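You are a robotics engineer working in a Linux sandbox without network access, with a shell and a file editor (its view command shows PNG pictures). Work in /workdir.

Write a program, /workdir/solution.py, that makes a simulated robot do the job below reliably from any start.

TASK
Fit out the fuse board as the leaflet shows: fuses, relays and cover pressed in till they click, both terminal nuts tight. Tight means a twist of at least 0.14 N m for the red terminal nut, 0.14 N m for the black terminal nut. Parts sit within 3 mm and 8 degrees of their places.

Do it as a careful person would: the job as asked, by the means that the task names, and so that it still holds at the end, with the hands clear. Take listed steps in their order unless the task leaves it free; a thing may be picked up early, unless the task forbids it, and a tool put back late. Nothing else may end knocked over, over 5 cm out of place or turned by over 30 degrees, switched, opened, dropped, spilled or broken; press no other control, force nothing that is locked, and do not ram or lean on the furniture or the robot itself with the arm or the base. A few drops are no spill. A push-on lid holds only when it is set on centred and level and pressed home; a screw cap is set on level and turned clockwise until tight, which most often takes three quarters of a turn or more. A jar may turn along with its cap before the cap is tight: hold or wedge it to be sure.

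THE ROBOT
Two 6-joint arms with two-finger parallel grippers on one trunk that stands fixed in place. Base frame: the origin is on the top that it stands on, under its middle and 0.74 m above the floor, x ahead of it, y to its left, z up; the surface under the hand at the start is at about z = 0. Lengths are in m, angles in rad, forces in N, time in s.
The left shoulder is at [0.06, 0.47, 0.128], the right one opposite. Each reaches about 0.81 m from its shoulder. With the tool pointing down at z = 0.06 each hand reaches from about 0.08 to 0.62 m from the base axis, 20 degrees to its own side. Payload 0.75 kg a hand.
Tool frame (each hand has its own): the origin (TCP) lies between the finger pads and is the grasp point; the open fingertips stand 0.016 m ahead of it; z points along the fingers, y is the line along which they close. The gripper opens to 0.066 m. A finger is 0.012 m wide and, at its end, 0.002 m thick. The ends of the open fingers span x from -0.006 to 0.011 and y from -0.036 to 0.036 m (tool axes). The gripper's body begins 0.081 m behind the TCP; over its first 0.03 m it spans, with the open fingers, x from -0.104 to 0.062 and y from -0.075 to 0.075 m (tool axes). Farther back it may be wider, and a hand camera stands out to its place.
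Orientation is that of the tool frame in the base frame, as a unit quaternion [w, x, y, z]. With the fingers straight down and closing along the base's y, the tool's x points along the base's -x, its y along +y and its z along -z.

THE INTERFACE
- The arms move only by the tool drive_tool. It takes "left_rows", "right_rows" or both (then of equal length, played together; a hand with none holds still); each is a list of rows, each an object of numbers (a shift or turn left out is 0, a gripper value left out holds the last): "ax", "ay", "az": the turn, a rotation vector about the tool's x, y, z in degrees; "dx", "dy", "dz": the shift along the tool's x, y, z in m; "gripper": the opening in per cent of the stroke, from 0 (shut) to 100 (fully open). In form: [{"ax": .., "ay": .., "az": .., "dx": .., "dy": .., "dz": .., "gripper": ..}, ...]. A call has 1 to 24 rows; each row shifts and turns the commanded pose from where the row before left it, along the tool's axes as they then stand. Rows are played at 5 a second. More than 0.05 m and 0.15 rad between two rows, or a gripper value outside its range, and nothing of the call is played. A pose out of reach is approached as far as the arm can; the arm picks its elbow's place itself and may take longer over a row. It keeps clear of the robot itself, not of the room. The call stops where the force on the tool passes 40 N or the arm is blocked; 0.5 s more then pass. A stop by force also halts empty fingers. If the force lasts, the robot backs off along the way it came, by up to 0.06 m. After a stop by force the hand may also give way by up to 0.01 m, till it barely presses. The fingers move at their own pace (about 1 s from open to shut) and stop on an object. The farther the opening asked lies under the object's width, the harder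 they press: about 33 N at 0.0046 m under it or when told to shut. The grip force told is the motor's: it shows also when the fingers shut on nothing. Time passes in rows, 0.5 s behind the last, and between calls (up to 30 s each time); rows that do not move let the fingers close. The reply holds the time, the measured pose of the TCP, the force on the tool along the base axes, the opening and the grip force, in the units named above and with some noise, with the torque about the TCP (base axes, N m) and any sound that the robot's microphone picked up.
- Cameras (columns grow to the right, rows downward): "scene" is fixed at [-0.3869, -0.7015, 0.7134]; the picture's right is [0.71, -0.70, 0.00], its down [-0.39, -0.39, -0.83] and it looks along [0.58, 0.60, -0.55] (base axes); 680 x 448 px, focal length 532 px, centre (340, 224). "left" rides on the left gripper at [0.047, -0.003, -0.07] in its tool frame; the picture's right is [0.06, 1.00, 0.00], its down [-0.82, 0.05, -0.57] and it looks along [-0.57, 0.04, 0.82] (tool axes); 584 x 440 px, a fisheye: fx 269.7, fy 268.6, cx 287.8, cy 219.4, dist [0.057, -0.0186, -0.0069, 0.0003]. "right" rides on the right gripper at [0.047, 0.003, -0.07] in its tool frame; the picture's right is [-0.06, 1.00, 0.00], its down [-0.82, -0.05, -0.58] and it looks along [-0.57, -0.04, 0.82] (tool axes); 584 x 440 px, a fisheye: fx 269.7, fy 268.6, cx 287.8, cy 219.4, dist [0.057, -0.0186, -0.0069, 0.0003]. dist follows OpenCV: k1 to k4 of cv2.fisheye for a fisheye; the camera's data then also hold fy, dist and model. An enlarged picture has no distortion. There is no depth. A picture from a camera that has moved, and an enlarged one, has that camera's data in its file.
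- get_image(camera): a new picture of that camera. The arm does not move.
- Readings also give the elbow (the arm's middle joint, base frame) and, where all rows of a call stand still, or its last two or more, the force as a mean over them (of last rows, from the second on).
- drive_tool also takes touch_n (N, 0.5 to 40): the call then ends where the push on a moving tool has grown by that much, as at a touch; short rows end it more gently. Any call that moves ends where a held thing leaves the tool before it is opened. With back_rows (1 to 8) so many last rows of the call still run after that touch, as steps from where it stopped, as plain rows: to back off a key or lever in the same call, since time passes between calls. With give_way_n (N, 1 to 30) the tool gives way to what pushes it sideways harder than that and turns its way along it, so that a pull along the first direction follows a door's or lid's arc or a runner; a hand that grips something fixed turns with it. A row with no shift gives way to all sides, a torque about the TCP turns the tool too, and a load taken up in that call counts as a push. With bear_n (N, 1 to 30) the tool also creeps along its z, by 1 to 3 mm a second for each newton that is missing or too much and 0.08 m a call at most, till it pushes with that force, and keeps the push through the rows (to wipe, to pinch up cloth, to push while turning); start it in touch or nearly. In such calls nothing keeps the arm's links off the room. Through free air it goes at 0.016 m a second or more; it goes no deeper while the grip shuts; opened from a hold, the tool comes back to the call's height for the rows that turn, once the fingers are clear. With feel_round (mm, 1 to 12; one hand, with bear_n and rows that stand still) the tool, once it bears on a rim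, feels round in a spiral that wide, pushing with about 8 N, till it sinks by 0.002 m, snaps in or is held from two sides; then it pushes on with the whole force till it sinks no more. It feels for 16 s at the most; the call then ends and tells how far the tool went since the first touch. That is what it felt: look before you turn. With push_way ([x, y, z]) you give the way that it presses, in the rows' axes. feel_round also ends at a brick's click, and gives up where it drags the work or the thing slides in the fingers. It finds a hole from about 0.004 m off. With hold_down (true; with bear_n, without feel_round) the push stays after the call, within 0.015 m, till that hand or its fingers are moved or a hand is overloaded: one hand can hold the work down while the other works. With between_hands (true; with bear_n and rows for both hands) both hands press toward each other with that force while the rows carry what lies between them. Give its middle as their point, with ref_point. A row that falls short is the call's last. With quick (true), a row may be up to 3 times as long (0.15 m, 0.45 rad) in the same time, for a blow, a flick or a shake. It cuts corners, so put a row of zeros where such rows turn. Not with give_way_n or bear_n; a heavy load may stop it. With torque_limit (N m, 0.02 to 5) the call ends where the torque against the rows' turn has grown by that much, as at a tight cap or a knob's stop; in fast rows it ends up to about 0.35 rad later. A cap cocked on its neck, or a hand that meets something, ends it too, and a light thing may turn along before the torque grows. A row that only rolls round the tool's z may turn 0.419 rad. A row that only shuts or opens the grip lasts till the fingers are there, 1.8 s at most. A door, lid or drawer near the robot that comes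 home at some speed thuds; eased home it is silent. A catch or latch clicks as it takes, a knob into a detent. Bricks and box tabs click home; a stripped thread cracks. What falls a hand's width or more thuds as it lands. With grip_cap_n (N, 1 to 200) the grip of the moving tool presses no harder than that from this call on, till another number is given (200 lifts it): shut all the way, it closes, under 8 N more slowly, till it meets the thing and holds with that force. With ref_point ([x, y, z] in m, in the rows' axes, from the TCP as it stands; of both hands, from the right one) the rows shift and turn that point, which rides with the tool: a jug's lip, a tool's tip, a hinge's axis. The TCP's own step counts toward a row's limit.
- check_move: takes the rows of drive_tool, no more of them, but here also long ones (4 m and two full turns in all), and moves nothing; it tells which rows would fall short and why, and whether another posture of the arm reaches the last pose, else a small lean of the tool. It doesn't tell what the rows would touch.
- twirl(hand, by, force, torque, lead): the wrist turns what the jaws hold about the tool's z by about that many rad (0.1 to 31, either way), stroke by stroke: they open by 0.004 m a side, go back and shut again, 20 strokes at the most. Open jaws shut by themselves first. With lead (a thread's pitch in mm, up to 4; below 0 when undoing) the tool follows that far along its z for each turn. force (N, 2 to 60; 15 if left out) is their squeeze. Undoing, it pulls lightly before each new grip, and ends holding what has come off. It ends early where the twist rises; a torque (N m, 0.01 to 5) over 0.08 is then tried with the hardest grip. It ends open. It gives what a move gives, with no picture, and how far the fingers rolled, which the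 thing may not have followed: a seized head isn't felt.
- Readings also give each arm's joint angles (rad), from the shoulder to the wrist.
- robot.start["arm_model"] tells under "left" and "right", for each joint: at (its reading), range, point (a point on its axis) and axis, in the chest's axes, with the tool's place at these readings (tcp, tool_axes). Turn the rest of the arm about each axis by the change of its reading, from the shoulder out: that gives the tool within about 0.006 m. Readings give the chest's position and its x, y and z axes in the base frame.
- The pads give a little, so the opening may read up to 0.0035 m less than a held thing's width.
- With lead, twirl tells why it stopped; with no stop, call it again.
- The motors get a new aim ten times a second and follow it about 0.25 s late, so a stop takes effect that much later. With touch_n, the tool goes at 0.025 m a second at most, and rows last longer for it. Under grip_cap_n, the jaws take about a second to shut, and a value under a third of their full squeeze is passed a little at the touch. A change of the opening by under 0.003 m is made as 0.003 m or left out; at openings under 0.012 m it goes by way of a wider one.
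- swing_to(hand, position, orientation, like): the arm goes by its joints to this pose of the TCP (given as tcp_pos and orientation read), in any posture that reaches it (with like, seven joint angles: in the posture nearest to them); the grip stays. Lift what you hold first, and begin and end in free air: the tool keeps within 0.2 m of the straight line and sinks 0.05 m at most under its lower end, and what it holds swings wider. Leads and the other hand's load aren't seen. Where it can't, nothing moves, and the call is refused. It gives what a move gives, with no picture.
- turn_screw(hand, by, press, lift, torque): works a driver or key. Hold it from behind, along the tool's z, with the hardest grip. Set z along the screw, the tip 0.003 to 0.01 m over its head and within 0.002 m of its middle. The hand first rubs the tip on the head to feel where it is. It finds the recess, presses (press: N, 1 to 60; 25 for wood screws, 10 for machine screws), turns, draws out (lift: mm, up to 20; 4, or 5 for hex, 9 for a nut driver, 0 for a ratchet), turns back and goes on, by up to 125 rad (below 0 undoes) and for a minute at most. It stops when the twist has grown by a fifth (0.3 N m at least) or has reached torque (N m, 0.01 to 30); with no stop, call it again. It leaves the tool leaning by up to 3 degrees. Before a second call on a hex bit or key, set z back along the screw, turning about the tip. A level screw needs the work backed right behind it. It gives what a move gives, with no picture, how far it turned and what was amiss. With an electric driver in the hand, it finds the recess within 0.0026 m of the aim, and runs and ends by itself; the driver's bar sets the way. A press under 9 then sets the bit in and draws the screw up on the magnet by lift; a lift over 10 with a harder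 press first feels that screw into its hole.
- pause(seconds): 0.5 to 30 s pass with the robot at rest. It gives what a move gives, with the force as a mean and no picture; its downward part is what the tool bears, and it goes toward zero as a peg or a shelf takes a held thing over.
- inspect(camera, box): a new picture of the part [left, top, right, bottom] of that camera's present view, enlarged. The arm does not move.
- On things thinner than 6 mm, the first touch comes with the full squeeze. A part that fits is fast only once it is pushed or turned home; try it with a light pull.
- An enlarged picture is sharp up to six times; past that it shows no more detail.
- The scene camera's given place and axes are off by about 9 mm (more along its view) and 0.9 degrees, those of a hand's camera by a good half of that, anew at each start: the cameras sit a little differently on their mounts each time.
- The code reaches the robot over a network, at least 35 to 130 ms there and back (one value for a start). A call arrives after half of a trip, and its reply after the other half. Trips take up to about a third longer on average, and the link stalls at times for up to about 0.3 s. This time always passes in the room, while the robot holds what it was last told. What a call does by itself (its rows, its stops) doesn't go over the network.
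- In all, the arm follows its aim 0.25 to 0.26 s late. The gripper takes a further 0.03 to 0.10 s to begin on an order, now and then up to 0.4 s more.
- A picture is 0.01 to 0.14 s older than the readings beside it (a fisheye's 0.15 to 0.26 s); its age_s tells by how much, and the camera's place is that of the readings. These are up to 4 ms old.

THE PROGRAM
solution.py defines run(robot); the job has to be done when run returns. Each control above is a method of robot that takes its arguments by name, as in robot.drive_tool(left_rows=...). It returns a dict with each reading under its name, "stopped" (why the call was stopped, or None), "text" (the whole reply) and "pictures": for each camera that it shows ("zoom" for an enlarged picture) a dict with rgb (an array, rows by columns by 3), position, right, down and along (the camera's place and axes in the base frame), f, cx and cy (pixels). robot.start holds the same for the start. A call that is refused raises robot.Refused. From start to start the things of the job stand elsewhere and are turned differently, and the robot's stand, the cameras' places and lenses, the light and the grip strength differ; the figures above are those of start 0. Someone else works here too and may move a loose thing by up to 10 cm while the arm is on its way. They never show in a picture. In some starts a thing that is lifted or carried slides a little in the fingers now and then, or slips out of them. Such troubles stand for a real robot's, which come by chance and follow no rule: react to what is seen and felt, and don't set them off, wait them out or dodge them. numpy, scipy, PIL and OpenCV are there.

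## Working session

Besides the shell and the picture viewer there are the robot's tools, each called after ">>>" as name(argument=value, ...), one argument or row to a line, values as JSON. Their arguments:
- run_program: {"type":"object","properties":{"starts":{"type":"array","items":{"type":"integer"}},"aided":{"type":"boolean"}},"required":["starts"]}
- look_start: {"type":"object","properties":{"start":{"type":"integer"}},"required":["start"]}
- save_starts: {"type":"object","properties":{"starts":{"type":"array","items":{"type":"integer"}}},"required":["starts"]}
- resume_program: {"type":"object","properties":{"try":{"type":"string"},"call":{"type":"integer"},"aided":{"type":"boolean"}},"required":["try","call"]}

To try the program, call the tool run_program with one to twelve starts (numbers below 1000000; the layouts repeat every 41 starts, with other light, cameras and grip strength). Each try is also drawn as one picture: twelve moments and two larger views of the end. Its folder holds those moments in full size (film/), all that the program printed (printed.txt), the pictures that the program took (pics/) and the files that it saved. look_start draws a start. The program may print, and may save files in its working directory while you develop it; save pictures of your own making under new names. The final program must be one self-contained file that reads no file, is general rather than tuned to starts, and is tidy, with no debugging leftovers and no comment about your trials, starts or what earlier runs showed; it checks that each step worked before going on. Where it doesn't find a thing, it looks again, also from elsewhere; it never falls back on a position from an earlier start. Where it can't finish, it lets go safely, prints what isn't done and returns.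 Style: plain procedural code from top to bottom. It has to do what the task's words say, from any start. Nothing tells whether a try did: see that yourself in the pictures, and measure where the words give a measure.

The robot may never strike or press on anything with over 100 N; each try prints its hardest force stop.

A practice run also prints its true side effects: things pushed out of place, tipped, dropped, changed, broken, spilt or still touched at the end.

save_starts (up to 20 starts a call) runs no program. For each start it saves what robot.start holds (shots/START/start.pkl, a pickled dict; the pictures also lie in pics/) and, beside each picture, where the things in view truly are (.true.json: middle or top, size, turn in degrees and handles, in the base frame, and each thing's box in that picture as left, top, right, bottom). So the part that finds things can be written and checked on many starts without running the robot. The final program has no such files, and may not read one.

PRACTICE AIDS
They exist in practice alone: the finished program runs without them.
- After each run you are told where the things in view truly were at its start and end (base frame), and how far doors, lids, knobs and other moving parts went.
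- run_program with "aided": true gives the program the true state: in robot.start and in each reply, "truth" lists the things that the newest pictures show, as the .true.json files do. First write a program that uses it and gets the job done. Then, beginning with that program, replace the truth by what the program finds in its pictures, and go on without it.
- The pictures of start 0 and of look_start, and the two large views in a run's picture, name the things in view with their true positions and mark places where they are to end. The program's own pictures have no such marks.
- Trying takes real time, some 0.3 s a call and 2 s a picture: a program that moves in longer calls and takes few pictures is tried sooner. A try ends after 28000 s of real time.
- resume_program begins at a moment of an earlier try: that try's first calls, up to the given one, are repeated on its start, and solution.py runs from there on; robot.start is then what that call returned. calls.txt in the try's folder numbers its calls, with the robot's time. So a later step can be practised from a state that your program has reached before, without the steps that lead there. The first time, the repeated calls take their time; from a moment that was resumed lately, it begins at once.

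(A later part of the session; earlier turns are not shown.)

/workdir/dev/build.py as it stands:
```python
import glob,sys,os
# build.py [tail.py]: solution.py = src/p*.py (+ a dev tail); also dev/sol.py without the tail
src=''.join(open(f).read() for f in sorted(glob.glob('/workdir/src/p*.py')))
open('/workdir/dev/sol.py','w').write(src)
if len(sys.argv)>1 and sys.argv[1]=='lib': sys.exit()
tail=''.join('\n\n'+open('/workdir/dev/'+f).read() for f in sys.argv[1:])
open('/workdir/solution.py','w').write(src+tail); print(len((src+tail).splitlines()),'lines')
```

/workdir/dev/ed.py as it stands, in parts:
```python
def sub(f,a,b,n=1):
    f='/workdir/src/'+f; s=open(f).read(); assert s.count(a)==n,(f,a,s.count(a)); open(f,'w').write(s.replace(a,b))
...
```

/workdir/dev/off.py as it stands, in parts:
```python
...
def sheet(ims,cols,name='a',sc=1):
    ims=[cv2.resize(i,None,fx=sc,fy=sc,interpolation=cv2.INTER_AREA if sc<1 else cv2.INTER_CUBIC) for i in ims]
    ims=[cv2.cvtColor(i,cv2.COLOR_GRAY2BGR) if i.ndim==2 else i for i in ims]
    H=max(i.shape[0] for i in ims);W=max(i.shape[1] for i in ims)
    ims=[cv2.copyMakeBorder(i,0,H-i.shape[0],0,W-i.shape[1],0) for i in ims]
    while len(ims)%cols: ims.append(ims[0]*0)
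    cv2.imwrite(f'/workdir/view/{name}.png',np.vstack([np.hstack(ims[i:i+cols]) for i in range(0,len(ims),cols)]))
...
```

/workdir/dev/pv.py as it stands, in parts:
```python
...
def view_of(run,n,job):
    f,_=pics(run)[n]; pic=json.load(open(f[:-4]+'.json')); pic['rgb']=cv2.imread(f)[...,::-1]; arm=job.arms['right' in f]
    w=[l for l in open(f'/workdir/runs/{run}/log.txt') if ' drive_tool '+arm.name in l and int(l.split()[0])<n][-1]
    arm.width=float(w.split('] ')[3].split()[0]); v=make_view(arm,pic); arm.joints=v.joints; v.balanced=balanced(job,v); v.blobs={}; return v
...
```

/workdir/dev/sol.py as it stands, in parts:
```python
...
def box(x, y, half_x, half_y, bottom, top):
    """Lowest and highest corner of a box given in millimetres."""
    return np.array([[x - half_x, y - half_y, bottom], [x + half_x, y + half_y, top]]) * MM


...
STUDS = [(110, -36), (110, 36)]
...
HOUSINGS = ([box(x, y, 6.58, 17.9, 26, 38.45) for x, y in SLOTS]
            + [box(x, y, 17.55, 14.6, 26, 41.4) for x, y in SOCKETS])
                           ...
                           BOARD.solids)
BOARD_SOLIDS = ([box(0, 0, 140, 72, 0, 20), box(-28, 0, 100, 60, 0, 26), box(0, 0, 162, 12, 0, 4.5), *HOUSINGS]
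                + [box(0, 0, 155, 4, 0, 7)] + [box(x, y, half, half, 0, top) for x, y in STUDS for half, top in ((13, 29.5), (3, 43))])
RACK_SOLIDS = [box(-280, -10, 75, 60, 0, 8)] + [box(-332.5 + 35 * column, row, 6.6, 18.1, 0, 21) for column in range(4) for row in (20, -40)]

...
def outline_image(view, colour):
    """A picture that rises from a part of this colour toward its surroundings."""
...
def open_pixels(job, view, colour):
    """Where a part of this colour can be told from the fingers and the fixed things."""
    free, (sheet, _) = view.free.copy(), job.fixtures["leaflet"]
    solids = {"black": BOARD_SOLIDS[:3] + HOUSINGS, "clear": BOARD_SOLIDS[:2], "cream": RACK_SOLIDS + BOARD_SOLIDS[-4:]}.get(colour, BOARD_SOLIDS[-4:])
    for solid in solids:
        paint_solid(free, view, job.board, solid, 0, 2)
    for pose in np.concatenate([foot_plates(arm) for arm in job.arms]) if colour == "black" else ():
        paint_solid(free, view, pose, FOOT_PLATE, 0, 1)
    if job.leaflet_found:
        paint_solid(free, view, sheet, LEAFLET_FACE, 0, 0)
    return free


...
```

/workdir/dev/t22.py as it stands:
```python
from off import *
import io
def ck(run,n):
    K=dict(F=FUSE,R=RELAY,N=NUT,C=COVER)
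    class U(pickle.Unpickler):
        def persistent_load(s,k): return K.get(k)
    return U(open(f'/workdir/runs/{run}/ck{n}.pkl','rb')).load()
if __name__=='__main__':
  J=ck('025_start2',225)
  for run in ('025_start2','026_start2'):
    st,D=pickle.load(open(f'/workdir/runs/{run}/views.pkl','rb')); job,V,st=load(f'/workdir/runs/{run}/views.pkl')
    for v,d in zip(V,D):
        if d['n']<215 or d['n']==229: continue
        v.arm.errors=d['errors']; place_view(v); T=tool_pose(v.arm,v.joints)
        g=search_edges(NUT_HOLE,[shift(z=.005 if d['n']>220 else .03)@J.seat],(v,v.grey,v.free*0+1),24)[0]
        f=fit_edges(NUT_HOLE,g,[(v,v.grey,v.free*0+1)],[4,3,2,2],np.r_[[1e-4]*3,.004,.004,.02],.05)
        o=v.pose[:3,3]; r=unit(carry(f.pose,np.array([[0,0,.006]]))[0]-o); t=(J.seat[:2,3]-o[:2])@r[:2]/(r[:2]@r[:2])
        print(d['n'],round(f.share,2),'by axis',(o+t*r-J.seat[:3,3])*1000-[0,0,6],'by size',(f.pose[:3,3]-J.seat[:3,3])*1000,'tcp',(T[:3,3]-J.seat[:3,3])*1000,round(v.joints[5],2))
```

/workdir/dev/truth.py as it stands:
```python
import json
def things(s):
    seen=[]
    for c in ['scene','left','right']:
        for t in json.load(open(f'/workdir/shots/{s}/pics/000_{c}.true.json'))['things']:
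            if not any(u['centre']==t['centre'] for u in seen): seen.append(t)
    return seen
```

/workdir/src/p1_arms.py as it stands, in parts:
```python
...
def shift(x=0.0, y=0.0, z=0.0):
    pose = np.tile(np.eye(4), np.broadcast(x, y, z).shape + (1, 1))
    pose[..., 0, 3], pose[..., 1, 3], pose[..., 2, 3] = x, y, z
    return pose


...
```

```bash
cd /workdir; cat src/p8_hands*
```

```text
# ---------------------------------------------------------------- handling a part

def refit(job, view, part, guess, free, spread, axes, reach):
    """Measure a part in one view, starting from a guess at its pose. None if it does not show."""
    view.balanced = balanced(job, view)
    model, image = part.kind.model, outline_image(view, part.colour)
    coarse = view, np.maximum(image, -0.25), free
    if part.kind is NUT and unit(view.pose[:3, 3] - guess[:3, 3]) @ guess[:3, 2] > 0.6:
        model, image, spread = NUT_HOLE, view.grey, spread * [0.01, 0.01, 0.01, 1, 1, 0.1]
        coarse = view, image, free
    fits = [fit_edges(model, start, [coarse], [5, 4, 3, 2, 2], spread, 0.05, axes)
            for start in [guess, *search_edges(model, [guess], coarse, reach)]]
    best = max(fits, key=lambda fit: fit.share)
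    fit = fit_edges(model, best.pose, [(view, image, free)], [2.5, 2, 1.5], spread, 0.05, axes)
    return fit if fit.share > 0.4 else None


def refit_standing(job, arm, part):
    """Measure a part that stands or lies before the hand."""
    view = look(arm)
    fit = refit(job, view, part, part.pose, view.free, np.r_[0.01, 0.01, 0.04, 0.003, 0.003, 0.002], np.eye(4), 24)
    if fit is None:
        raise Setback("it is not where it was")
    return fit.pose


def holds(arm):
    return arm.held is not None and abs(arm.width + MM - held_width(arm.held.kind, inverse(arm.in_hand))) < 3.5 * MM


def measure_in_hand(job, arm, view):
    """Find how far the held part has slid between the fingers."""
    if not holds(arm):
        raise Setback("it has slipped out of the fingers")
    tool, cover = tool_pose(arm, view.joints), arm.held.kind is COVER
    free = view.free if cover else np.ones_like(view.free)
    for pitch, reach, share in ((0.02 if cover else 0.004, 12, 0.55), (0.02, 28, 0.7)):
        fit = refit(job, view, arm.held, tool @ arm.in_hand, free, np.r_[0.01, pitch, 0.01, 0.004, 0.0005, 0.004], tool, reach)
        if fit is not None and fit.share > share:
            arm.in_hand = inverse(tool) @ fit.pose
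            return fit
    return None


def has_turned(job, arm, view, play):
    """Whether a held fuse shows more than so many pixels beyond the outline that it should have."""
    outline, coloured = np.zeros(view.grey.shape, np.uint8), likeness(view.balanced, arm.held.colour)[1].astype(np.uint8)
    paint_solid(outline, view, tool_pose(arm, view.joints) @ arm.in_hand, FUSE.solids[0], 1, 0)
    for part in job.parts:
        if part is not arm.held and part.pose is not None:
            paint_solid(coloured, view, part.pose, part.kind.solids[0], 0, 4)
    return coloured[grown(outline, play + 4) & ~grown(outline, play)].mean() > 0.14


def draw_out(arm):
    """Begin to lift a part that touches something. If it sticks, keep up a moderate pull until it has come free."""
    start = tool_pose(arm)
    creep(arm, shift(z=0.007) @ start)
    sticks = (tool_pose(arm) - start)[2, 3] < 0.0025
    for _ in range(60 * sticks):
        drive(arm, [arm.joints + push_lead(arm, arm.joints, np.array([0, 0, 19.0]))])
        take_readings(arm, arm.robot.pause(seconds=4))
        if (tool_pose(arm) - start)[2, 3] > 0.022 or not holds(arm):
            return


def pick_up(job, plan):
    arm, part = plan.arm, plan.part
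    use(job, arm)
    part.failed_grips.append(part.pose @ plan.grip)
    travel(job, arm, solve_joints(arm, part.pose @ plan.grip @ shift(z=-APPROACH)), plan.opening)
    part.pose = refit_standing(job, arm, part)
    play = np.clip(0.4 * plan.room, 0.7, 2) * MM
    for back, tolerance in ((0.015, play), (0.006, 2 * play), (0, 0.8 * MM)):
        glide(arm, part.pose @ plan.grip @ shift(z=-back), tolerance=tolerance)
        grip = inverse(part.pose) @ tool_pose(arm)
        if apart(grip, plan.grip @ shift(z=-back))[0] > 0.0045:
            raise Setback("something is in the fingers' way")
    set_fingers(arm, 0)
    arm.held, arm.plan, arm.in_hand = part, plan, inverse(plan.grip) @ shift(*(plan.grip - grip)[:3, 3])
    arm.in_hand[1, 3] = inverse(plan.grip)[1, 3]
    if not holds(arm):
        raise Setback("the fingers did not get it")
    if not part.flat:
        draw_out(arm)
    rise(arm, 0.04)
    measure_in_hand(job, arm, look(arm))


def has_room(job, arm, tool):
    """Whether the hand, with the fingers as they are, can be at this pose."""
    joints, obstacles, fingers = solve_joints(arm, tool[None]), obstacles_for(job, arm), finger_spheres(arm.width)
    return (joint_room(joints)[0] > -0.03 and clearance(arm, joints, arm.width, obstacles, fingers=False)[0] > 0.004
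            and gaps(carry(tool, fingers[:, :3])[None], fingers[:, 3], obstacles)[0] > -MM)


def let_go(arm):
    arm.held.pose, arm.held = tool_pose(arm) @ arm.in_hand, None
    set_fingers(arm, arm.width + 0.007)
    rise(arm, 0.04)


def set_down(job, arm, place):
    """Set the held part down at a place; if it has slid in the fingers, as nearly so as the hand can."""
    planned = place @ arm.plan.grip
    travel(job, arm, solve_joints(arm, shift(z=0.03) @ planned))
    measure_in_hand(job, arm, look(arm))
    tool = place @ inverse(arm.in_hand)
    if not has_room(job, arm, tool):
        sunk = carry(place, arm.held.kind.skin)[:, 2].min() - carry(planned, load_of(arm))[:, 2].min()
        tool = shift(z=max(sunk, 0)) @ planned
    glide(arm, shift(z=0.004) @ tool)
    creep(arm, shift(z=-0.0005) @ tool)
    let_go(arm)


def locate(job, part):
    if part.pose is None:
        search(job, [part], [], part.last_place)
    if part.pose is not None:
        examine(job, part)
    if part.pose is None:
        raise Lost("it is not to be seen")


def fetch(job, part):
    """Get a part into a hand, first setting it down elsewhere if need be. Returns the plan for fitting it.

    The tilt of a fuse that leans on something is not known well enough, so such a fuse is laid flat first.
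    """
    for _ in range(5):
        plan = direct = plan_fitting(job, part, part.pose)
        leaning = part.kind is FUSE and not part.flat
        if direct is None or direct.room < 2 or direct.cost > 10 or part.failed_grips or leaning:
            other = plan_setting_down(job, part)
            plan = other if direct is None or other and other.cost + (-4 if leaning else 2) < direct.cost else direct
        if plan is None:
            raise Setback("the fingers cannot get at it")
        pick_up(job, plan)
        if plan is direct:
            return plan
        set_down(job, plan.arm, plan.goal)
        part.failed_grips = []
        locate(job, part)
    raise Setback("no grip brings it to its place")


# ---------------------------------------------------------------- pressing a part in

def latched(arm):
    """How many parts have been heard to click in and stay in."""
    return sum(sound.count("snap") - sound.count("pop") for sound in arm.sounds)


def sight_seat(job, arm, seat, play):
    """Look at the held part and the board. Returns the seat as seen; where little of the board shows, it is only slid a little."""
    view = look(arm)
    measure_in_hand(job, arm, view)
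    if arm.held.kind is FUSE and has_turned(job, arm, view, play):
        raise Setback("it has turned in the fingers")
    fit = fit_board(job, view) or fit_edges(BOARD, job.board, [board_shot(job, view)], [6, 5, 4, 3, 2, 2, 1.5],
                                            np.r_[[0.004] * 3, 0.003, 0.003, 0.001])
    return (fit.pose if fit.share > 0.62 and fit.matched > 30 else job.board) @ inverse(job.board) @ seat


def line_up(job, arm, seat, height, tolerance=np.inf):
    """Hold the part over its seat. Returns the seat as seen."""
    seen = sight_seat(job, arm, seat, 3)
    if not has_room(job, arm, seat @ inverse(arm.in_hand)):
        raise Setback("it has slid too far in the fingers")
    glide(arm, shift(z=height) @ seen @ inverse(arm.in_hand), tolerance=tolerance)
    return seen


def height_over(arm, seat):
    return (inverse(seat) @ tool_pose(arm) @ arm.in_hand)[2, 3]


def has_entered(arm, seat, height):
    """Whether the held part is centred on a seat and has sunk into it, to less than some height."""
    return length((tool_pose(arm) @ arm.in_hand - seat)[:2, 3]) < 0.004 and -0.004 < height_over(arm, seat) < height


def feel_round(arm):
    """Let the arm feel for the opening under the part that it holds, and take the push off again."""
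    rows, down = arm.name + "_rows", [float(value) for value in -tool_pose(arm)[2, :3]]
    take_readings(arm, arm.robot.drive_tool(**{rows: [{"dz": 0.0}] * 2}, bear_n=9, feel_round=4, push_way=down))
    if not arm.stopped:
        nudge = dict(zip(("dx", "dy", "dz"), (0.002 * value for value in down)))
        take_readings(arm, arm.robot.drive_tool(**{rows: [nudge] * 6}, touch_n=0.5))
    arm.aim = arm.joints


def press_home(arm, depth, forces):
    """Push the tool down by some depth, and then harder and harder, until something clicks or it sinks too far."""
    before, goal = latched(arm), shift(z=-max(depth, 0)) @ tool_pose(arm)
    path = straight(arm, goal, step=0.003)
    aims = led_aims(arm, path)
    for force in forces:
        lead = push_lead(arm, path[-1], np.array([0, 0, -force]))
        if not drive(arm, aims + [path[-1] + lead] * 2, pace=0.25) or latched(arm) > before or tool_pose(arm)[2, 3] < goal[2, 3] - 0.003:
            break
        aims = []
    drive(arm, [arm.joints], pace=0.4)


def put_in(job, arm, seat):
    """Bring the held part into its seat. Tells whether it has clicked; if not, it stands there and wants a push or a turn."""
    kind = arm.held.kind
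    travel(job, arm, solve_joints(arm, shift(z=kind.entry + 0.022) @ seat @ arm.plan.grip))
    for _ in range(3):
        line_up(job, arm, seat, kind.entry + 0.007)
        seen = line_up(job, arm, seat, kind.entry + 0.0025, 0.9 * MM)
        before = latched(arm)
        creep(arm, shift(z=kind.dip) @ seen @ inverse(arm.in_hand))
        if latched(arm) <= before and height_over(arm, seen) > kind.catch:
            feel_round(arm)
        if latched(arm) <= before and has_entered(arm, seen, kind.catch + MM if kind is FUSE or kind is NUT else 0.006):
            if kind is NUT:
                return False
            press_home(arm, height_over(arm, seen), (11, 15) if kind is FUSE else (11, 17, 23, 29))
            if latched(arm) <= before and kind is FUSE and has_entered(arm, sight_seat(job, arm, seat, 8), 0.008):
                return False
        if latched(arm) > before:
            return True
        creep(arm, shift(z=kind.entry + 0.016 - height_over(arm, seen)) @ tool_pose(arm))
    raise Setback("it does not go in")


def stands_in_seat(job, part):
    off = (inverse(seats(job, part)[0]) @ part.pose)[:3]
    return part.kind is not NUT and length(off[:2, 3]) < 0.004 and abs(off[2, 2]) > 0.95 and -0.004 < off[2, 3] < 0.009


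def press_with_fingertips(job, part):
    """Press on a part that stands in its seat. It counts as fitted once it clicks."""
    before, seat = latched(job.arms[0]), seats(job, part)[0]
    yaws = job.board_place[2] + np.arange(2) * np.pi + (part.kind is COVER) * np.pi / 2
    tools = shift(*seat[:3, 3] + [0, 0, part.kind.half[2] + 0.011]) @ spin(Z, yaws) @ spin(Y, np.pi) @ shift(*-PAD_END)
    arm, joints = min(((arm, joints) for arm in job.arms for joints in solve_joints(arm, tools)), key=lambda option: posture_cost(option[1]))
    use(job, arm)
    travel(job, arm, joints - 0.07 * np.eye(6)[1])
    set_fingers(arm, 0.01)
    glide(arm, tool_pose(arm, joints), tolerance=MM)
    press_home(arm, (tool_pose(arm) - tools[0])[2, 3] + 0.011, (11, 17, 23, 29))
    if latched(arm) > before:
        part.pose, part.fitted = seat, True
    rise(arm, 0.04)


# ---------------------------------------------------------------- tightening a nut

WRIST_TURN = 2.7
NUT_TURNS = 4.5


def roll_to(arm, angle, **options):
    """Turn the wrist alone. Tells whether it got there without a stop."""
    return drive(arm, [np.r_[arm.aim[:5], angle]], **options)


def grip_nut(arm, stud, roll, inward):
    """Grip a nut on its stud anew, with the wrist at this angle and the nut so far inward on the pads."""
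    set_fingers(arm, 0.036)
    joints = solve_joints(arm, shift(*stud) @ shift(z=0.0095) @ spin(Y, np.pi))
    joints[5] = roll
    follow(arm, [joints])
    glide(arm, tool_pose(arm, joints) @ shift(x=-inward), tolerance=1.3 * MM)
    set_fingers(arm, 0)
    if not holds(arm):
        raise Setback("it is not on its stud")


def twist_home(arm):
    """Turn a gripped nut on in small steps. Tells whether it bears a twist well over the one asked for."""
    twists = []
    for _ in range(12):
        roll_to(arm, arm.aim[5] + 0.06)
        twists.append(arm.twist)
        if len(twists) > 2 and np.mean(twists[-3:]) > 0.29:
            break
    roll_to(arm, arm.joints[5])
    return np.mean(twists[-3:]) > 0.21 and holds(arm)


def screw_down(arm, seat):
    """Run the held nut down its stud, stroke by stroke, and tighten it. One that jams high up is eased back."""
    stud, turned = np.r_[(tool_pose(arm) @ arm.in_hand)[:2, 3], seat[2, 3]], 0
    drive(arm, [arm.joints + push_lead(arm, arm.joints, np.array([0, 0, -4.0]))])
    for _ in range(16):
        start = arm.joints[5]
        free = roll_to(arm, WRIST_TURN, torque_limit=0.12)
        turned += arm.joints[5] - start
        if not free:
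            grip_nut(arm, stud, 0, 0.0025)
            if twist_home(arm):
                if turned > NUT_TURNS * 2 * np.pi:
                    return
                roll_to(arm, -WRIST_TURN)
                turned -= WRIST_TURN
        grip_nut(arm, stud, -WRIST_TURN, 0)
    raise Setback("it does not get tight")
```

```bash
cd /workdir/dev; python3 build.py; cat t75.py; cat pv.py | head -60; cat t37.py | head -60; ls ../runs | tail -30; ls ../runs/042_start121 | head -40
```

```text
1947 lines
from t37 import *
run='042_start121'; J=ck(run,974); P=shift(.36,-.077,.06); ims=[]
for n in pics(run):
    if n<960: continue
    v=view_of(run,n,J); px=pixels_of(v,P[None,:3,3])
    if sample(v.free,px)[0]<.9 or length(v.pose[:3,3]-P[:3,3])>.42: continue
    im,o=crop(v,P,130,2); cv2.putText(im,f'{n}',(3,16),0,.55,(0,255,255),2); ims.append(im)
sheet(ims[:9],3)
"""pv.py RUN n n ... (two numbers with a dash: range): contact sheet of the program's pictures, by call number. -z: zoom on the fingers"""
from off import *
import sys,json
def pics(run):
    L=[l.split() for l in open(f'/workdir/runs/{run}/log.txt') if ' get_image ' in l]
    F=sorted((f for f in glob.glob(f'/workdir/runs/{run}/pics/*.png') if not f.split('/')[-1].startswith('000')),key=lambda f:int(f.split('/')[-1].split('_')[0]))
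    return {int(l[0]):(f,l[4].split('<')[2]) for l,f in zip(L,F[-len(L):] if len(F)>len(L)+1 else F)}
def view_of(run,n,job):
    f,_=pics(run)[n]; pic=json.load(open(f[:-4]+'.json')); pic['rgb']=cv2.imread(f)[...,::-1]; arm=job.arms['right' in f]
    w=[l for l in open(f'/workdir/runs/{run}/log.txt') if ' drive_tool '+arm.name in l and int(l.split()[0])<n][-1]
    arm.width=float(w.split('] ')[3].split()[0]); v=make_view(arm,pic); arm.joints=v.joints; v.balanced=balanced(job,v); v.blobs={}; return v
if __name__=='__main__':
    ims=[]; z='-z' in sys.argv
    for a in sys.argv[1:]:
        if a=='-z': continue
        if 'start' in a: P=pics(a); continue
        lo,hi=(int(x) for x in (a.split('-')*2)[:2])
        for n in P:
            if lo<=n<=hi:
                im=(255*(cv2.imread(P[n][0])/255)**.6).astype(np.uint8)
                im=cv2.resize(im[70:240,180:405],None,fx=1.6,fy=1.6,interpolation=cv2.INTER_CUBIC) if z else im[:340,52:532].copy()
                cv2.putText(im,f"{n} {P[n][1]}",(5,20),0,.6,(0,255,255),2); ims.append(im)
    sheet(ims,4 if z else 3)
from pv import *
from t22 import ck
def wire(im,v,pose,solid,col,sc,o):
    C=box_corners(solid); u=(pixels_of(v,carry(pose,C))-o+.5)*sc
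    for i in range(8):
        for j in range(i):
            if (C[i]!=C[j]).sum()==1: cv2.line(im,tuple((u[i]*16).astype(int)),tuple((u[j]*16).astype(int)),col,1,16,4)
def crop(v,P,r=60,sc=3):
    o=pixels_of(v,P[None,:3,3])[0].astype(int)-r
    im=np.pad(bgr(v,.8),((200,200),(200,200),(0,0)))[o[1]+200:o[1]+200+2*r,o[0]+200:o[0]+200+2*r]
    return cv2.resize(im,None,fx=sc,fy=sc,interpolation=cv2.INTER_CUBIC),o
if __name__=='__main__':
  run='033_start23'; J=ck(run,387); p=J.parts[5]; print(p.pose); ims=[]
  for n in [n for n in pics(run) if 357<n<420][:8]:
    v=view_of(run,n,J); im,o=crop(v,p.pose)
    for s in FUSE.solids: wire(im,v,p.pose,s,(255,0,255),3,o)
    for s in RACK_SOLIDS: wire(im,v,J.board,s,(255,100,0),3,o)
    ims.append(im)
  sheet(ims,3,sc=1.3)
040_start34
040_start35
041_start38
041_start39
041_start42
041_start44
041_start45
041_start49
041_start51
041_start54
042_start105
042_start118
042_start119
042_start120
042_start121
042_start82
042_start84
042_start87
042_start88
042_start89
042_start94
042_start96
043_start87
044_start87
045_start87
046_start87
047_start87
048_start87
049_start87
050_start87
calls.txt
ck1056.pkl
ck110.pkl
ck153.pkl
ck205.pkl
ck253.pkl
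ck299.pkl
ck337.pkl
ck399.pkl
ck431.pkl
ck460.pkl
ck479.pkl
ck528.pkl
ck579.pkl
ck67.pkl
ck869.pkl
ck956.pkl
ck974.pkl
dev.txt
film
film.png
log.txt
moves.pkl
pics
printed.txt
solution.py
views.pkl
```

```bash
cd /workdir/dev; cat rec.py xd.py xf.py; cat brief.py
```

```text
import pickle as _pk, time as _tm, os as _os, sys as _sys
np.set_printoptions(precision=2,suppress=True,linewidth=200,legacy="1.25")
_KINDS=dict(F=FUSE,R=RELAY,N=NUT,C=COVER); _V=[]
import builtins as _b
_out=None
def print(*a,**k):
    global _out
    if 'file' in k and k['file'] is not _sys.stdout: return _b.print(*a,**k)
    if _out is None: _out=open('dev.txt','w')
    k.pop('file',None); k['flush']=True; _b.print(*a,file=_out,**k)
    if str(a[0]).startswith(('END','Not done','The fuse board')) or _os.getcwd().startswith('/tmp'): _b.print(*a,**k)
class Rec:
    """dev: logs every call and reply"""
    def __init__(s,robot,n=0): s._r=robot; s.start=robot.start; s.Refused=robot.Refused; s.t=0; s.n=n; s.f=open('log.txt','w'); s.zooms=[]
    def __getattr__(s,n):
        f=getattr(s._r,n)
        def g(**kw):
            s.n+=1; r=f(**kw); s.t=r.get('t',s.t)
            h='right' if 'right_rows' in kw or 'right' in (kw.get('hand'),kw.get('camera')) else 'left'
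            fr=_sys._getframe(1); who=[]
            while fr and len(who)<6: who.append(fr.f_code.co_name); fr=fr.f_back
            odd=[l for l in r['text'].split('\n') if not l.startswith(('t:','left_','right_','left joints','right joints','chest','stops so'))] if n!='get_image' else ''
            if n=='check_move': odd=r['text'][:150]
            print(s.n,s.t,n,h,'<'.join(w for w in who if w not in('drive','follow','<module>')),{k:(len(v) if 'rows' in k else v) for k,v in kw.items()},*[r.get(h+k,'') for k in('_tcp_pos','_wrist_force','_wrist_torque','_grip_width')],odd,file=s.f,flush=True)
            return r
        return g
def pack(v): return dict(arm=v.arm.name,joints=v.joints,width=v.width,lens=v.lens)
_look=look
def look(arm):
    v=_look(arm); _V.append(dict(pack(v),n=arm.robot.n,tag=_sys._getframe(1).f_code.co_name,errors=arm.errors.copy(),held=arm.held and (arm.held.colour,arm.held.kind.name),in_hand=arm.in_hand)); return v
def tw(p): return to_twist(p)*np.repeat([57.3,1000],3)
def dump_views(robot): _pk.dump((dict(robot.start),_V),open('views.pkl','wb'))
class _P(_pk.Pickler):
    def persistent_id(s,o):
        if isinstance(o,Rec): return 'robot'
        if isinstance(o,Record):
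            if hasattr(o,'rgb'): return 'view'
            for k,v in _KINDS.items():
                if o is v: return k
def checkpoint(job,note=''):
    n=job.arms[0].robot.n; _P(open(f'ck{n}.pkl','wb')).dump(job); print('CK',n,note)
def restore(robot,run,n):
    robot=Rec(robot,n)
    class U(_pk.Unpickler):
        def persistent_load(s,k): return robot if k=='robot' else None if k=='view' else _KINDS[k]
    return robot,U(open(f'/workdir/runs/{run}/ck{n}.pkl','rb')).load()
import traceback as _tb
def _wrap(name,before=None,after=None):
    f=globals()[name]
    def g(*a,**k):
        if before: before(*a,**k)
        t0=_tm.process_time(); r=f(*a,**k); g.dt=_tm.process_time()-t0
        if after: after(r,*a,**k)
        return r
    globals()[name]=g
_J=Record()
def _n(): return f'{_J.job.robot.n}@{_J.job.robot.t:.0f}'
def _st(arm,k):
    if getattr(_J,'seen',None) is not None: print('   ',k,_n(),tw(inverse(_J.seen@spin(Z,0))@tool_pose(arm)@arm.in_hand),latched(arm),str(arm.stopped)[:60] if arm.stopped else '')
_wrap('make_job',None,lambda r,*a:setattr(_J,'job',r))
_wrap('fit_part',lambda job,p:(checkpoint(job),print('PART',job.parts.index(p) if 0 else [q is p for q in job.parts].index(True),p.colour,p.kind.name,_n())))
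_wrap('examine',None,lambda r,job,p:print('  exam',_n(),None if p.pose is None else (p.pose[:3,3]*1000,'zaxis',p.pose[:3,2],'sure',round(p.sureness,2),'flat',p.flat)))
_wrap('search',None,lambda r,job,w,v,c=None:print('  search',_n(),len(_V),'missing',[p.colour+p.kind.name for p in job.parts if p.pose is None]))
_wrap('plan_setting_down',None,lambda r,job,p:print('  stage',r and tw(r.goal),'cpu %.0f'%plan_setting_down.dt))
_wrap('pick_up',lambda job,pl:print('  pick',_n(),pl.arm.name,'cost %.1f'%pl.cost,tw(pl.grip),round(pl.opening,3)),lambda r,job,pl:print('    refit',tw(inverse(pl.start)@pl.part.pose),'w',pl.arm.width))
_wrap('measure_in_hand',lambda job,arm,v:setattr(_J,'h',arm.in_hand),lambda r,job,arm,v:print('    inhand',_n(),r and round(r.share,2),tw(inverse(_J.h)@arm.in_hand)))
_wrap('line_up',None,lambda r,job,arm,seat,h,t=None:(setattr(_J,'seen',r),t and (print('    board',(r-seat)[:3,3]*1000),_st(arm,'lined'))))
_wrap('creep',None,lambda r,arm,g:_sys._getframe(2).f_code.co_name=='put_in' and _st(arm,'crept'))
_wrap('feel_round',None,lambda r,arm:_st(arm,'felt'))
_wrap('press_home',None,lambda r,arm,d,f:arm.held and _st(arm,'pressed'))
_wrap('press_with_fingertips',None,lambda r,job,p:print('TIPS',_n(),p.fitted))
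_wrap('twist_home',None,lambda r,arm:print('    twist',_n(),r))
_wrap('free_hands',lambda job:(print('  RECOVER',_n())))
_M=[]
def _d0(arm,aims,*a,**k): _J.d=dict(arm=arm.name,j0=arm.joints.copy(),aim0=arm.aim.copy(),aims=np.array(aims),who=[_sys._getframe(i).f_code.co_name for i in range(2,6)],held=arm.held is not None,errors=arm.errors.copy())
_wrap('drive',_d0,lambda r,arm,*a,**k:_M.append(dict(_J.d,n=arm.robot.n,j1=arm.joints.copy(),ok=r,bearing=arm.bearing)))
_run=run
def run(robot):
    robot=Rec(robot)
    try: _run(robot)
    finally:
        dump_views(robot); _pk.dump(_M,open('moves.pkl','wb')); L=open('log.txt').read()
        print('END t',robot.t,'calls',robot.n,'pics',len(_V),{k:L.count(k) for k in('thud','pop','crack','left the tool','snap')},'setbacks',open('dev.txt').read().count('Setback'),'MB',__import__('resource').getrusage(0).ru_maxrss//1024,'cpu %.0f'%_tm.process_time())
# dev: drop each chosen part once, part way along its first carry
_follow=follow; _dropped=set(); _rng=np.random.default_rng()
def follow(arm,path,opening=None,pace=1.0,in_air=True):
    if arm.held is not None and id(arm.held) not in _dropped and _sys._getframe(1).f_code.co_name=='travel':
        _dropped.add(id(arm.held)); P=np.array([arm.joints,*path]); s=np.r_[0,np.cumsum(effort(P[:-1],P[1:]))]; t=_rng.uniform(.15,1)*s[-1]
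        _follow(arm,[*P[1:][s[1:]<t],np.array([np.interp(t,s,c) for c in P.T])])
        print('DROP',_n(),(tool_pose(arm)@arm.in_hand)[:3,3]*1000); set_fingers(arm,arm.width+.01); set_fingers(arm,0)
        raise Setback('the held thing left the tool')
    return _follow(arm,path,opening,pace,in_air)
def _run(robot):
    job=make_job(robot); persist(job,'look',lambda:search(job,job.parts,survey(job)),3)
    for i in (int(_rng.integers(4)),4+int(_rng.integers(4)),8,9,10,11):
        part=job.parts[i]; ok=persist(job,name_of(part),lambda:part.fitted or fit_part(job,part),5); print('RESULT',name_of(part),ok)
        if any(a.held for a in job.arms): break
    print('Not done:',[name_of(job.parts[i]) for i in range(13) if id(job.parts[i]) in _dropped and not job.parts[i].fitted])
import sys,re
for d in sys.argv[1:]:
    print('==',d)
    import os
    for l in open(f'/workdir/runs/{d}/'+('dev.txt' if os.path.exists(f'/workdir/runs/{d}/dev.txt') else 'printed.txt')):
        l=l.rstrip(); w=l.split()
        if not w: continue
        if w[0]=='PART': print('\n'+' '.join(w[1:]),end=' ')
        elif w[0]=='stage': print('stage(cpu%s)'%w[-1],end=' ')
        elif w[0]=='pick': print(w[2][0]+w[4],end=' ')
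        elif w[0]=='felt': print('felt',end=' ')
        elif w[0]=='twist': print('twist',w[-1],end=' ')
        elif w[0]=='search': print('search',l.split('missing')[1],end=' ')
        elif w[0]=='inhand':
            v=[float(x) for x in l.split('[')[1].split(']')[0].split()]
            if abs(v[1])>3 or max(map(abs,v[3:]))>2.5: print('SLID',w[1],w[2],[round(x) for x in v],end=' ')
        elif w[0] not in('CK','exam','refit','board','lined','crept','pressed','RECOVER'): print('\n   ',l[:170],end=' ')
    print()
```

```bash
cd /workdir/dev; (timeout 560 python3 -u mock.py 3 > /tmp/mock3.txt 2>&1 &) ; python3 t75.py; tail -30 ../runs/042_start121/dev.txt
```

```text
  pick 874@1284 right cost 2.4 [  0.   180.01   0.    -0.     0.    10.3 ] 0.036
    inhand 883@1294 1.0 [ 0.    0.    0.   -0.11 -0.08 -0.15]
    refit [-0.38  0.02 -0.18  0.52 -0.32 -0.05] w 0.0238
    inhand 886@1298 1.0 [-0.    0.    0.    0.1  -0.04 -0.13]
    inhand 888@1300 1.0 [-0.    0.    0.    0.07 -0.02 -0.1 ]
    board [2.79 2.04 0.14]
    lined 889@1301 [ 0.01  0.11 -0.05  0.14  0.14 15.38] 10 
    crept 890@1303 [ 0.13 -0.09  0.22 -0.67 -0.51 11.28] 10 
    felt 891@1306 [-0.44 -0.03  0.22 -0.95 -1.51  6.06] 10 stopped in row 2 (right hand): it sank and bears again, or i
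    twist 954@1489 True
CK 956 
PART 12 clear cover 956@1492
  exam 960@1498 (array([ 480.36, -422.17,   55.55]), 'zaxis', array([-0.01, -0.  ,  1.  ]), 'sure', 1.0, 'flat', True)
  pick 960@1498 right cost 2.3 [  0.   180.01   0.     4.5    0.    12.3 ] 0.026
    inhand 971@1511 0.88 [-0.15  0.1   0.14  2.13 -0.33  0.11]
    refit [ 0.3  -0.03 -0.16  0.47  0.86 -0.24] w 0.0134
Setback with the clear cover: the right arm was stopped: stopped in row 18 (right hand): the held thing left the tool; the commanded pose is now the measured one.
  RECOVER 972@1516
CK 974 
PART 12 clear cover 974@1519
  search 1056@1738 158 missing ['clearcover']
Setback with the clear cover: it is not to be seen.
  RECOVER 1056@1738
CK 1056 
PART 12 clear cover 1056@1738
  search 1139@1946 184 missing ['clearcover']
Setback with the clear cover: it is not to be seen.
  RECOVER 1139@1946
Not done: the clear cover.
END t 1953.2 calls 1142 pics 184 {'thud': 0, 'pop': 0, 'crack': 0, 'left the tool': 1, 'snap': 10} setbacks 5 MB 415 cpu 303
```

View /workdir/view/a.png

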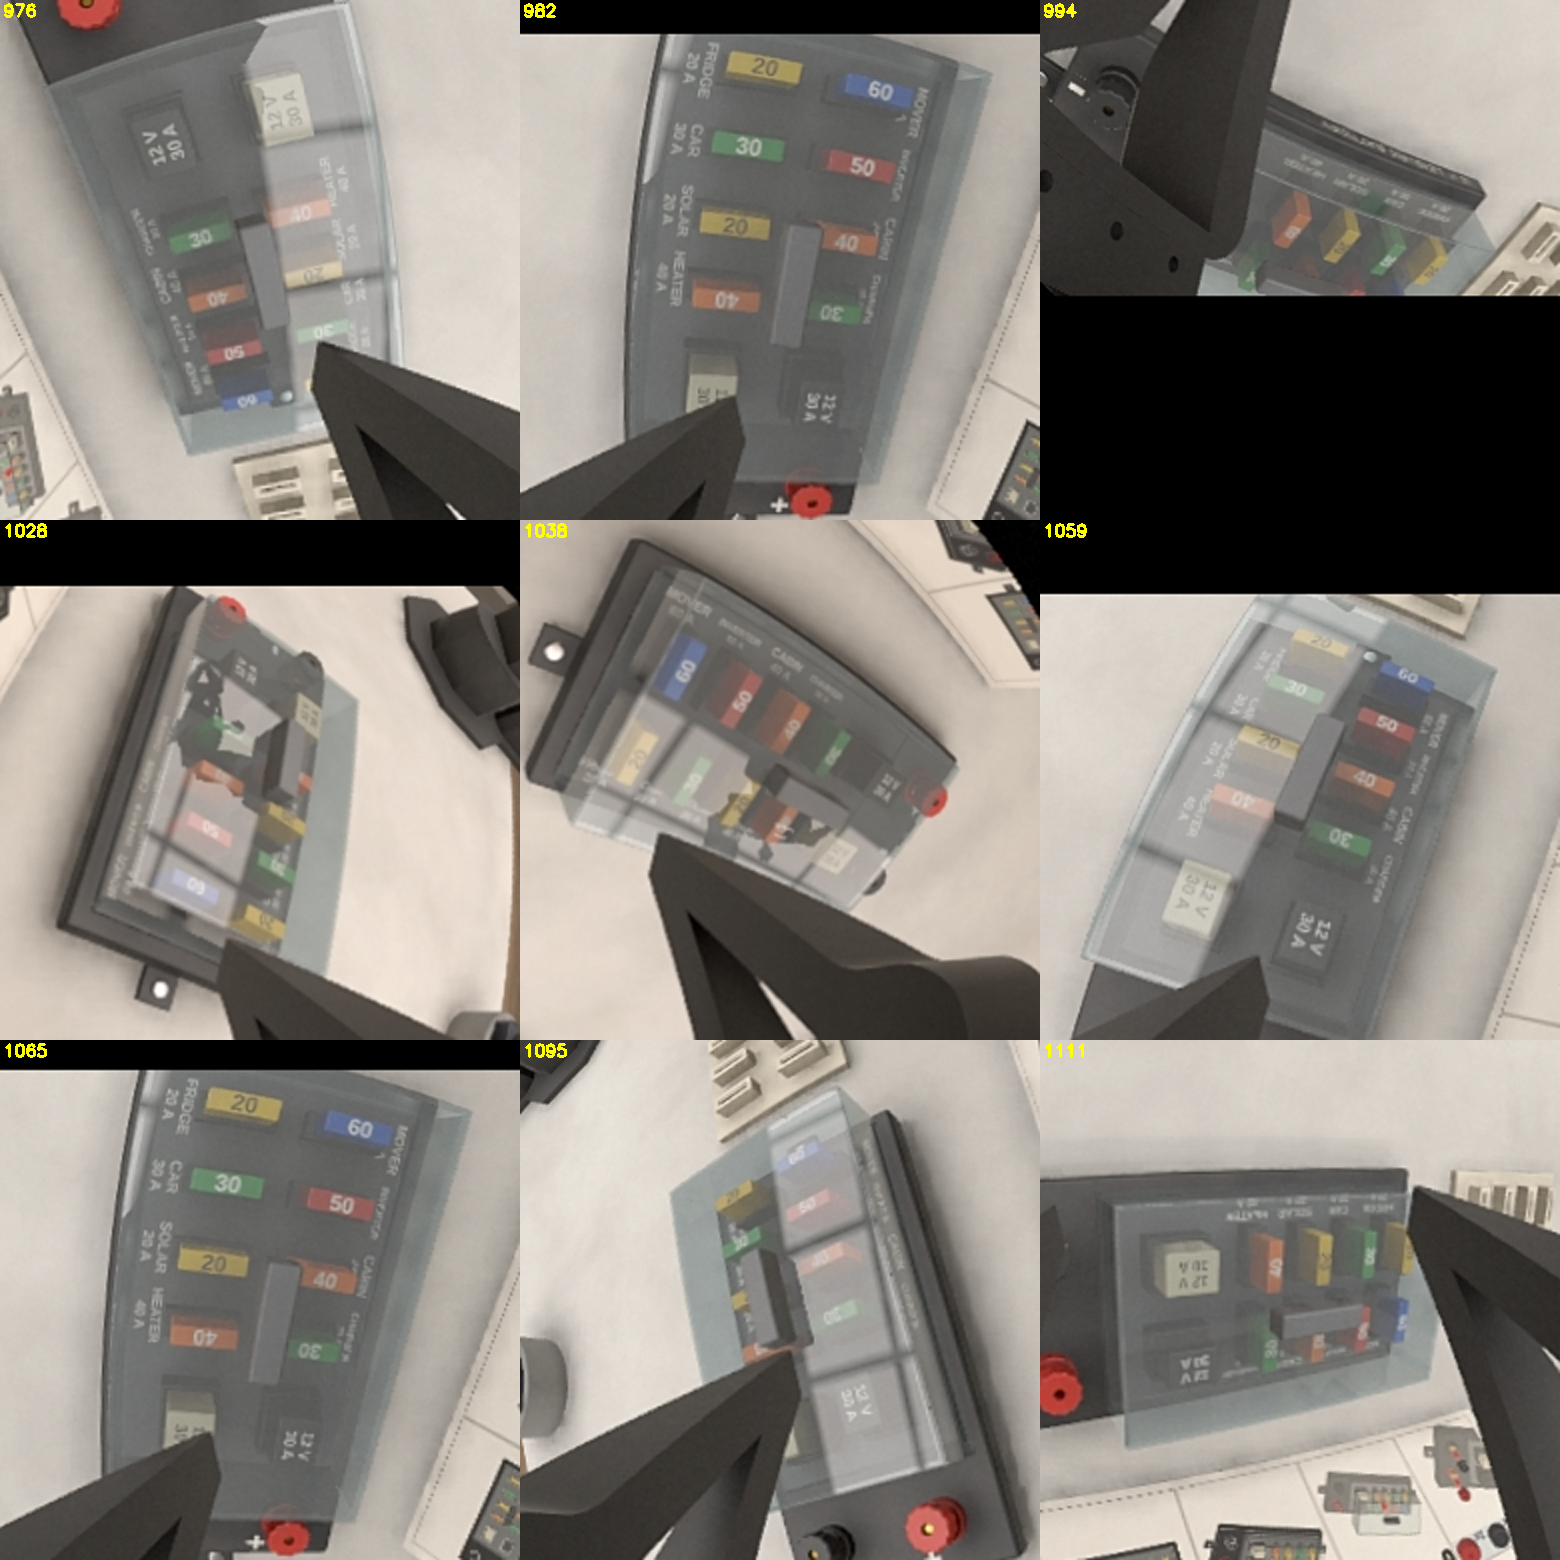

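```bash
cd /workdir/dev; python3 build.py lib; cat > t76.py <<'E'
from t37 import *
run='042_start121'; J=ck(run,974); P=shift(.36,-.077,.06); ims=[]
for n in (976,982,1028,1038,1059,1095,1111,1065):
    v=view_of(run,n,J); I=outline_image(v,'clear')
    im=cv2.cvtColor(np.clip(128+I*110,0,255).astype(np.uint8),cv2.COLOR_GRAY2BGR); cv2.putText(im,f'{n}',(3,16),0,.55,(0,255,255),2); ims.append(im)
sheet(ims,3)
E
python3 t76.py
```

```text
(no output)
```

View /workdir/view/a.png

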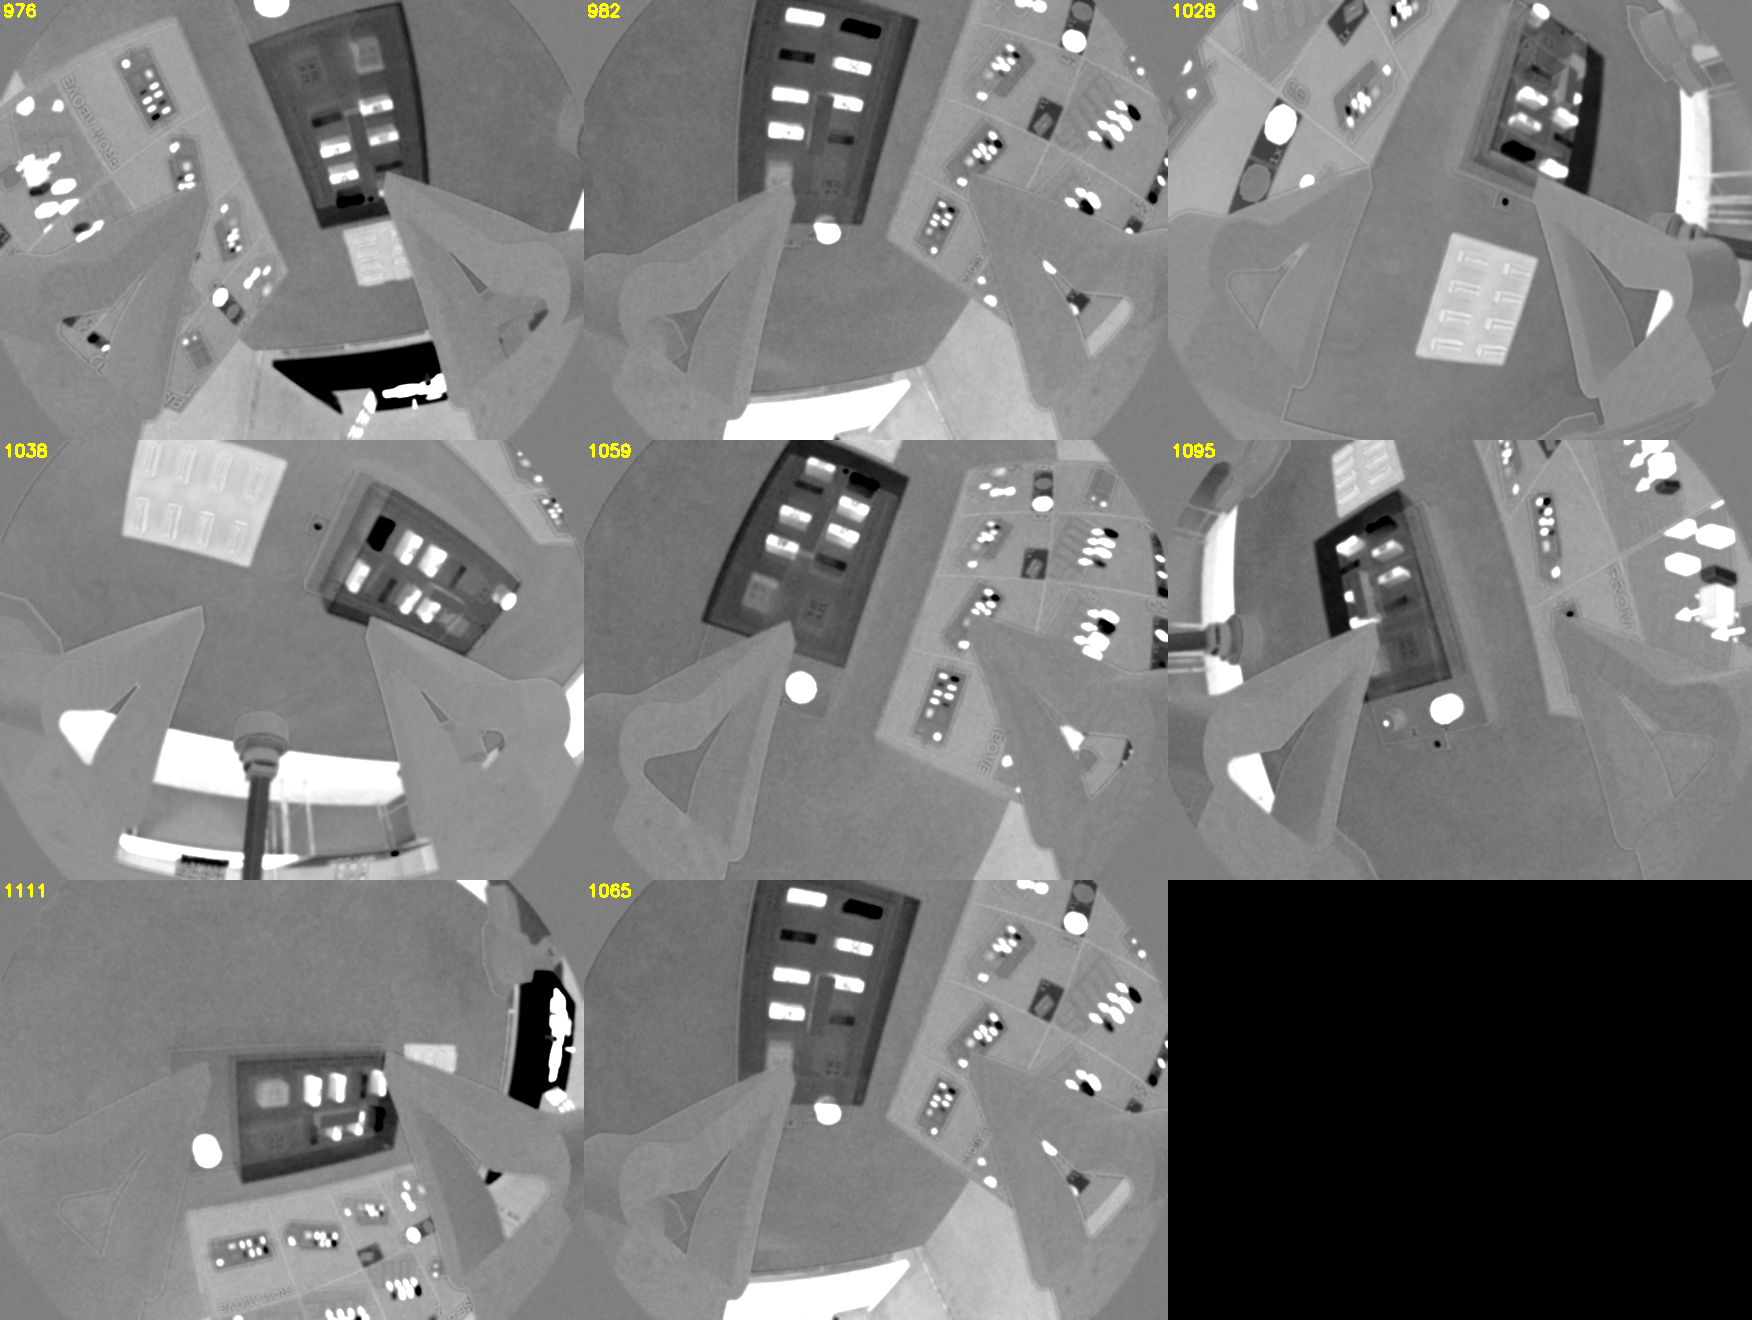

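```bash
cd /workdir/dev; cat ed.py; cat /tmp/mock3.txt | tail -5; cat > e1.py <<'E'
from ed import *
sub('p6_parts','''    solids = {"black": BOARD_SOLIDS[:3] + HOUSINGS, "clear": BOARD_SOLIDS[:2], "cream": RACK_SOLIDS + BOARD_SOLIDS[-4:]}.get(colour, BOARD_SOLIDS[-4:])
    for solid in solids:
''','''    alike = {"black": BOARD_SOLIDS[:3] + HOUSINGS, "cream": RACK_SOLIDS + STUD_SOLIDS,
             "clear": BOARD_SOLIDS[:2] if job.parts[-1].last_place is None else []}
    for solid in alike.get(colour, STUD_SOLIDS):
''')
sub('p2_edges','''BOARD_SOLIDS = ([box(0, 0, 140, 72, 0, 20), box(-28, 0, 100, 60, 0, 26), box(0, 0, 162, 12, 0, 4.5), *HOUSINGS]
                + [box(0, 0, 155, 4, 0, 7)] + [box(x, y, half, half, 0, top) for x, y in STUDS for half, top in ((13, 29.5), (3, 43))])
''','''STUD_SOLIDS = [box(x, y, half, half, 0, top) for x, y in STUDS for half, top in ((13, 29.5), (3, 43))]
BOARD_SOLIDS = [box(0, 0, 140, 72, 0, 20), box(-28, 0, 100, 60, 0, 26), box(0, 0, 162, 12, 0, 4.5), *HOUSINGS,
                box(0, 0, 155, 4, 0, 7), *STUD_SOLIDS]
''') if 0 else None
E
grep -n "BOARD_SOLIDS = " -A1 ../src/*
```

```text
def sub(f,a,b,n=1):
    f='/workdir/src/'+f; s=open(f).read(); assert s.count(a)==n,(f,a,s.count(a)); open(f,'w').write(s.replace(a,b))
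def func(f,name,new):
    """replace top-level def name (up to the next top-level statement)"""
    import re
    f='/workdir/src/'+f; s=open(f).read(); m=re.search(r'^def %s\(.*?(?=^\S|\Z)'%name,s,re.S|re.M); assert m,(f,name)
    tail='\n\n\n' if m.end()<len(s) else '\n'
    open(f,'w').write(s[:m.start()]+(new.strip('\n')+tail if new.strip() else '')+s[m.end():])
def app(f,t): open('/workdir/src/'+f,'a').write(t)
../src/p3_things.py:24:BOARD_SOLIDS = ([box(0, 0, 140, 72, 0, 20), box(-28, 0, 100, 60, 0, 26), box(0, 0, 162, 12, 0, 4.5), *HOUSINGS]
../src/p3_things.py-25-                + [box(0, 0, 155, 4, 0, 7)] + [box(x, y, half, half, 0, top) for x, y in STUDS for half, top in ((13, 29.5), (3, 43))])
```

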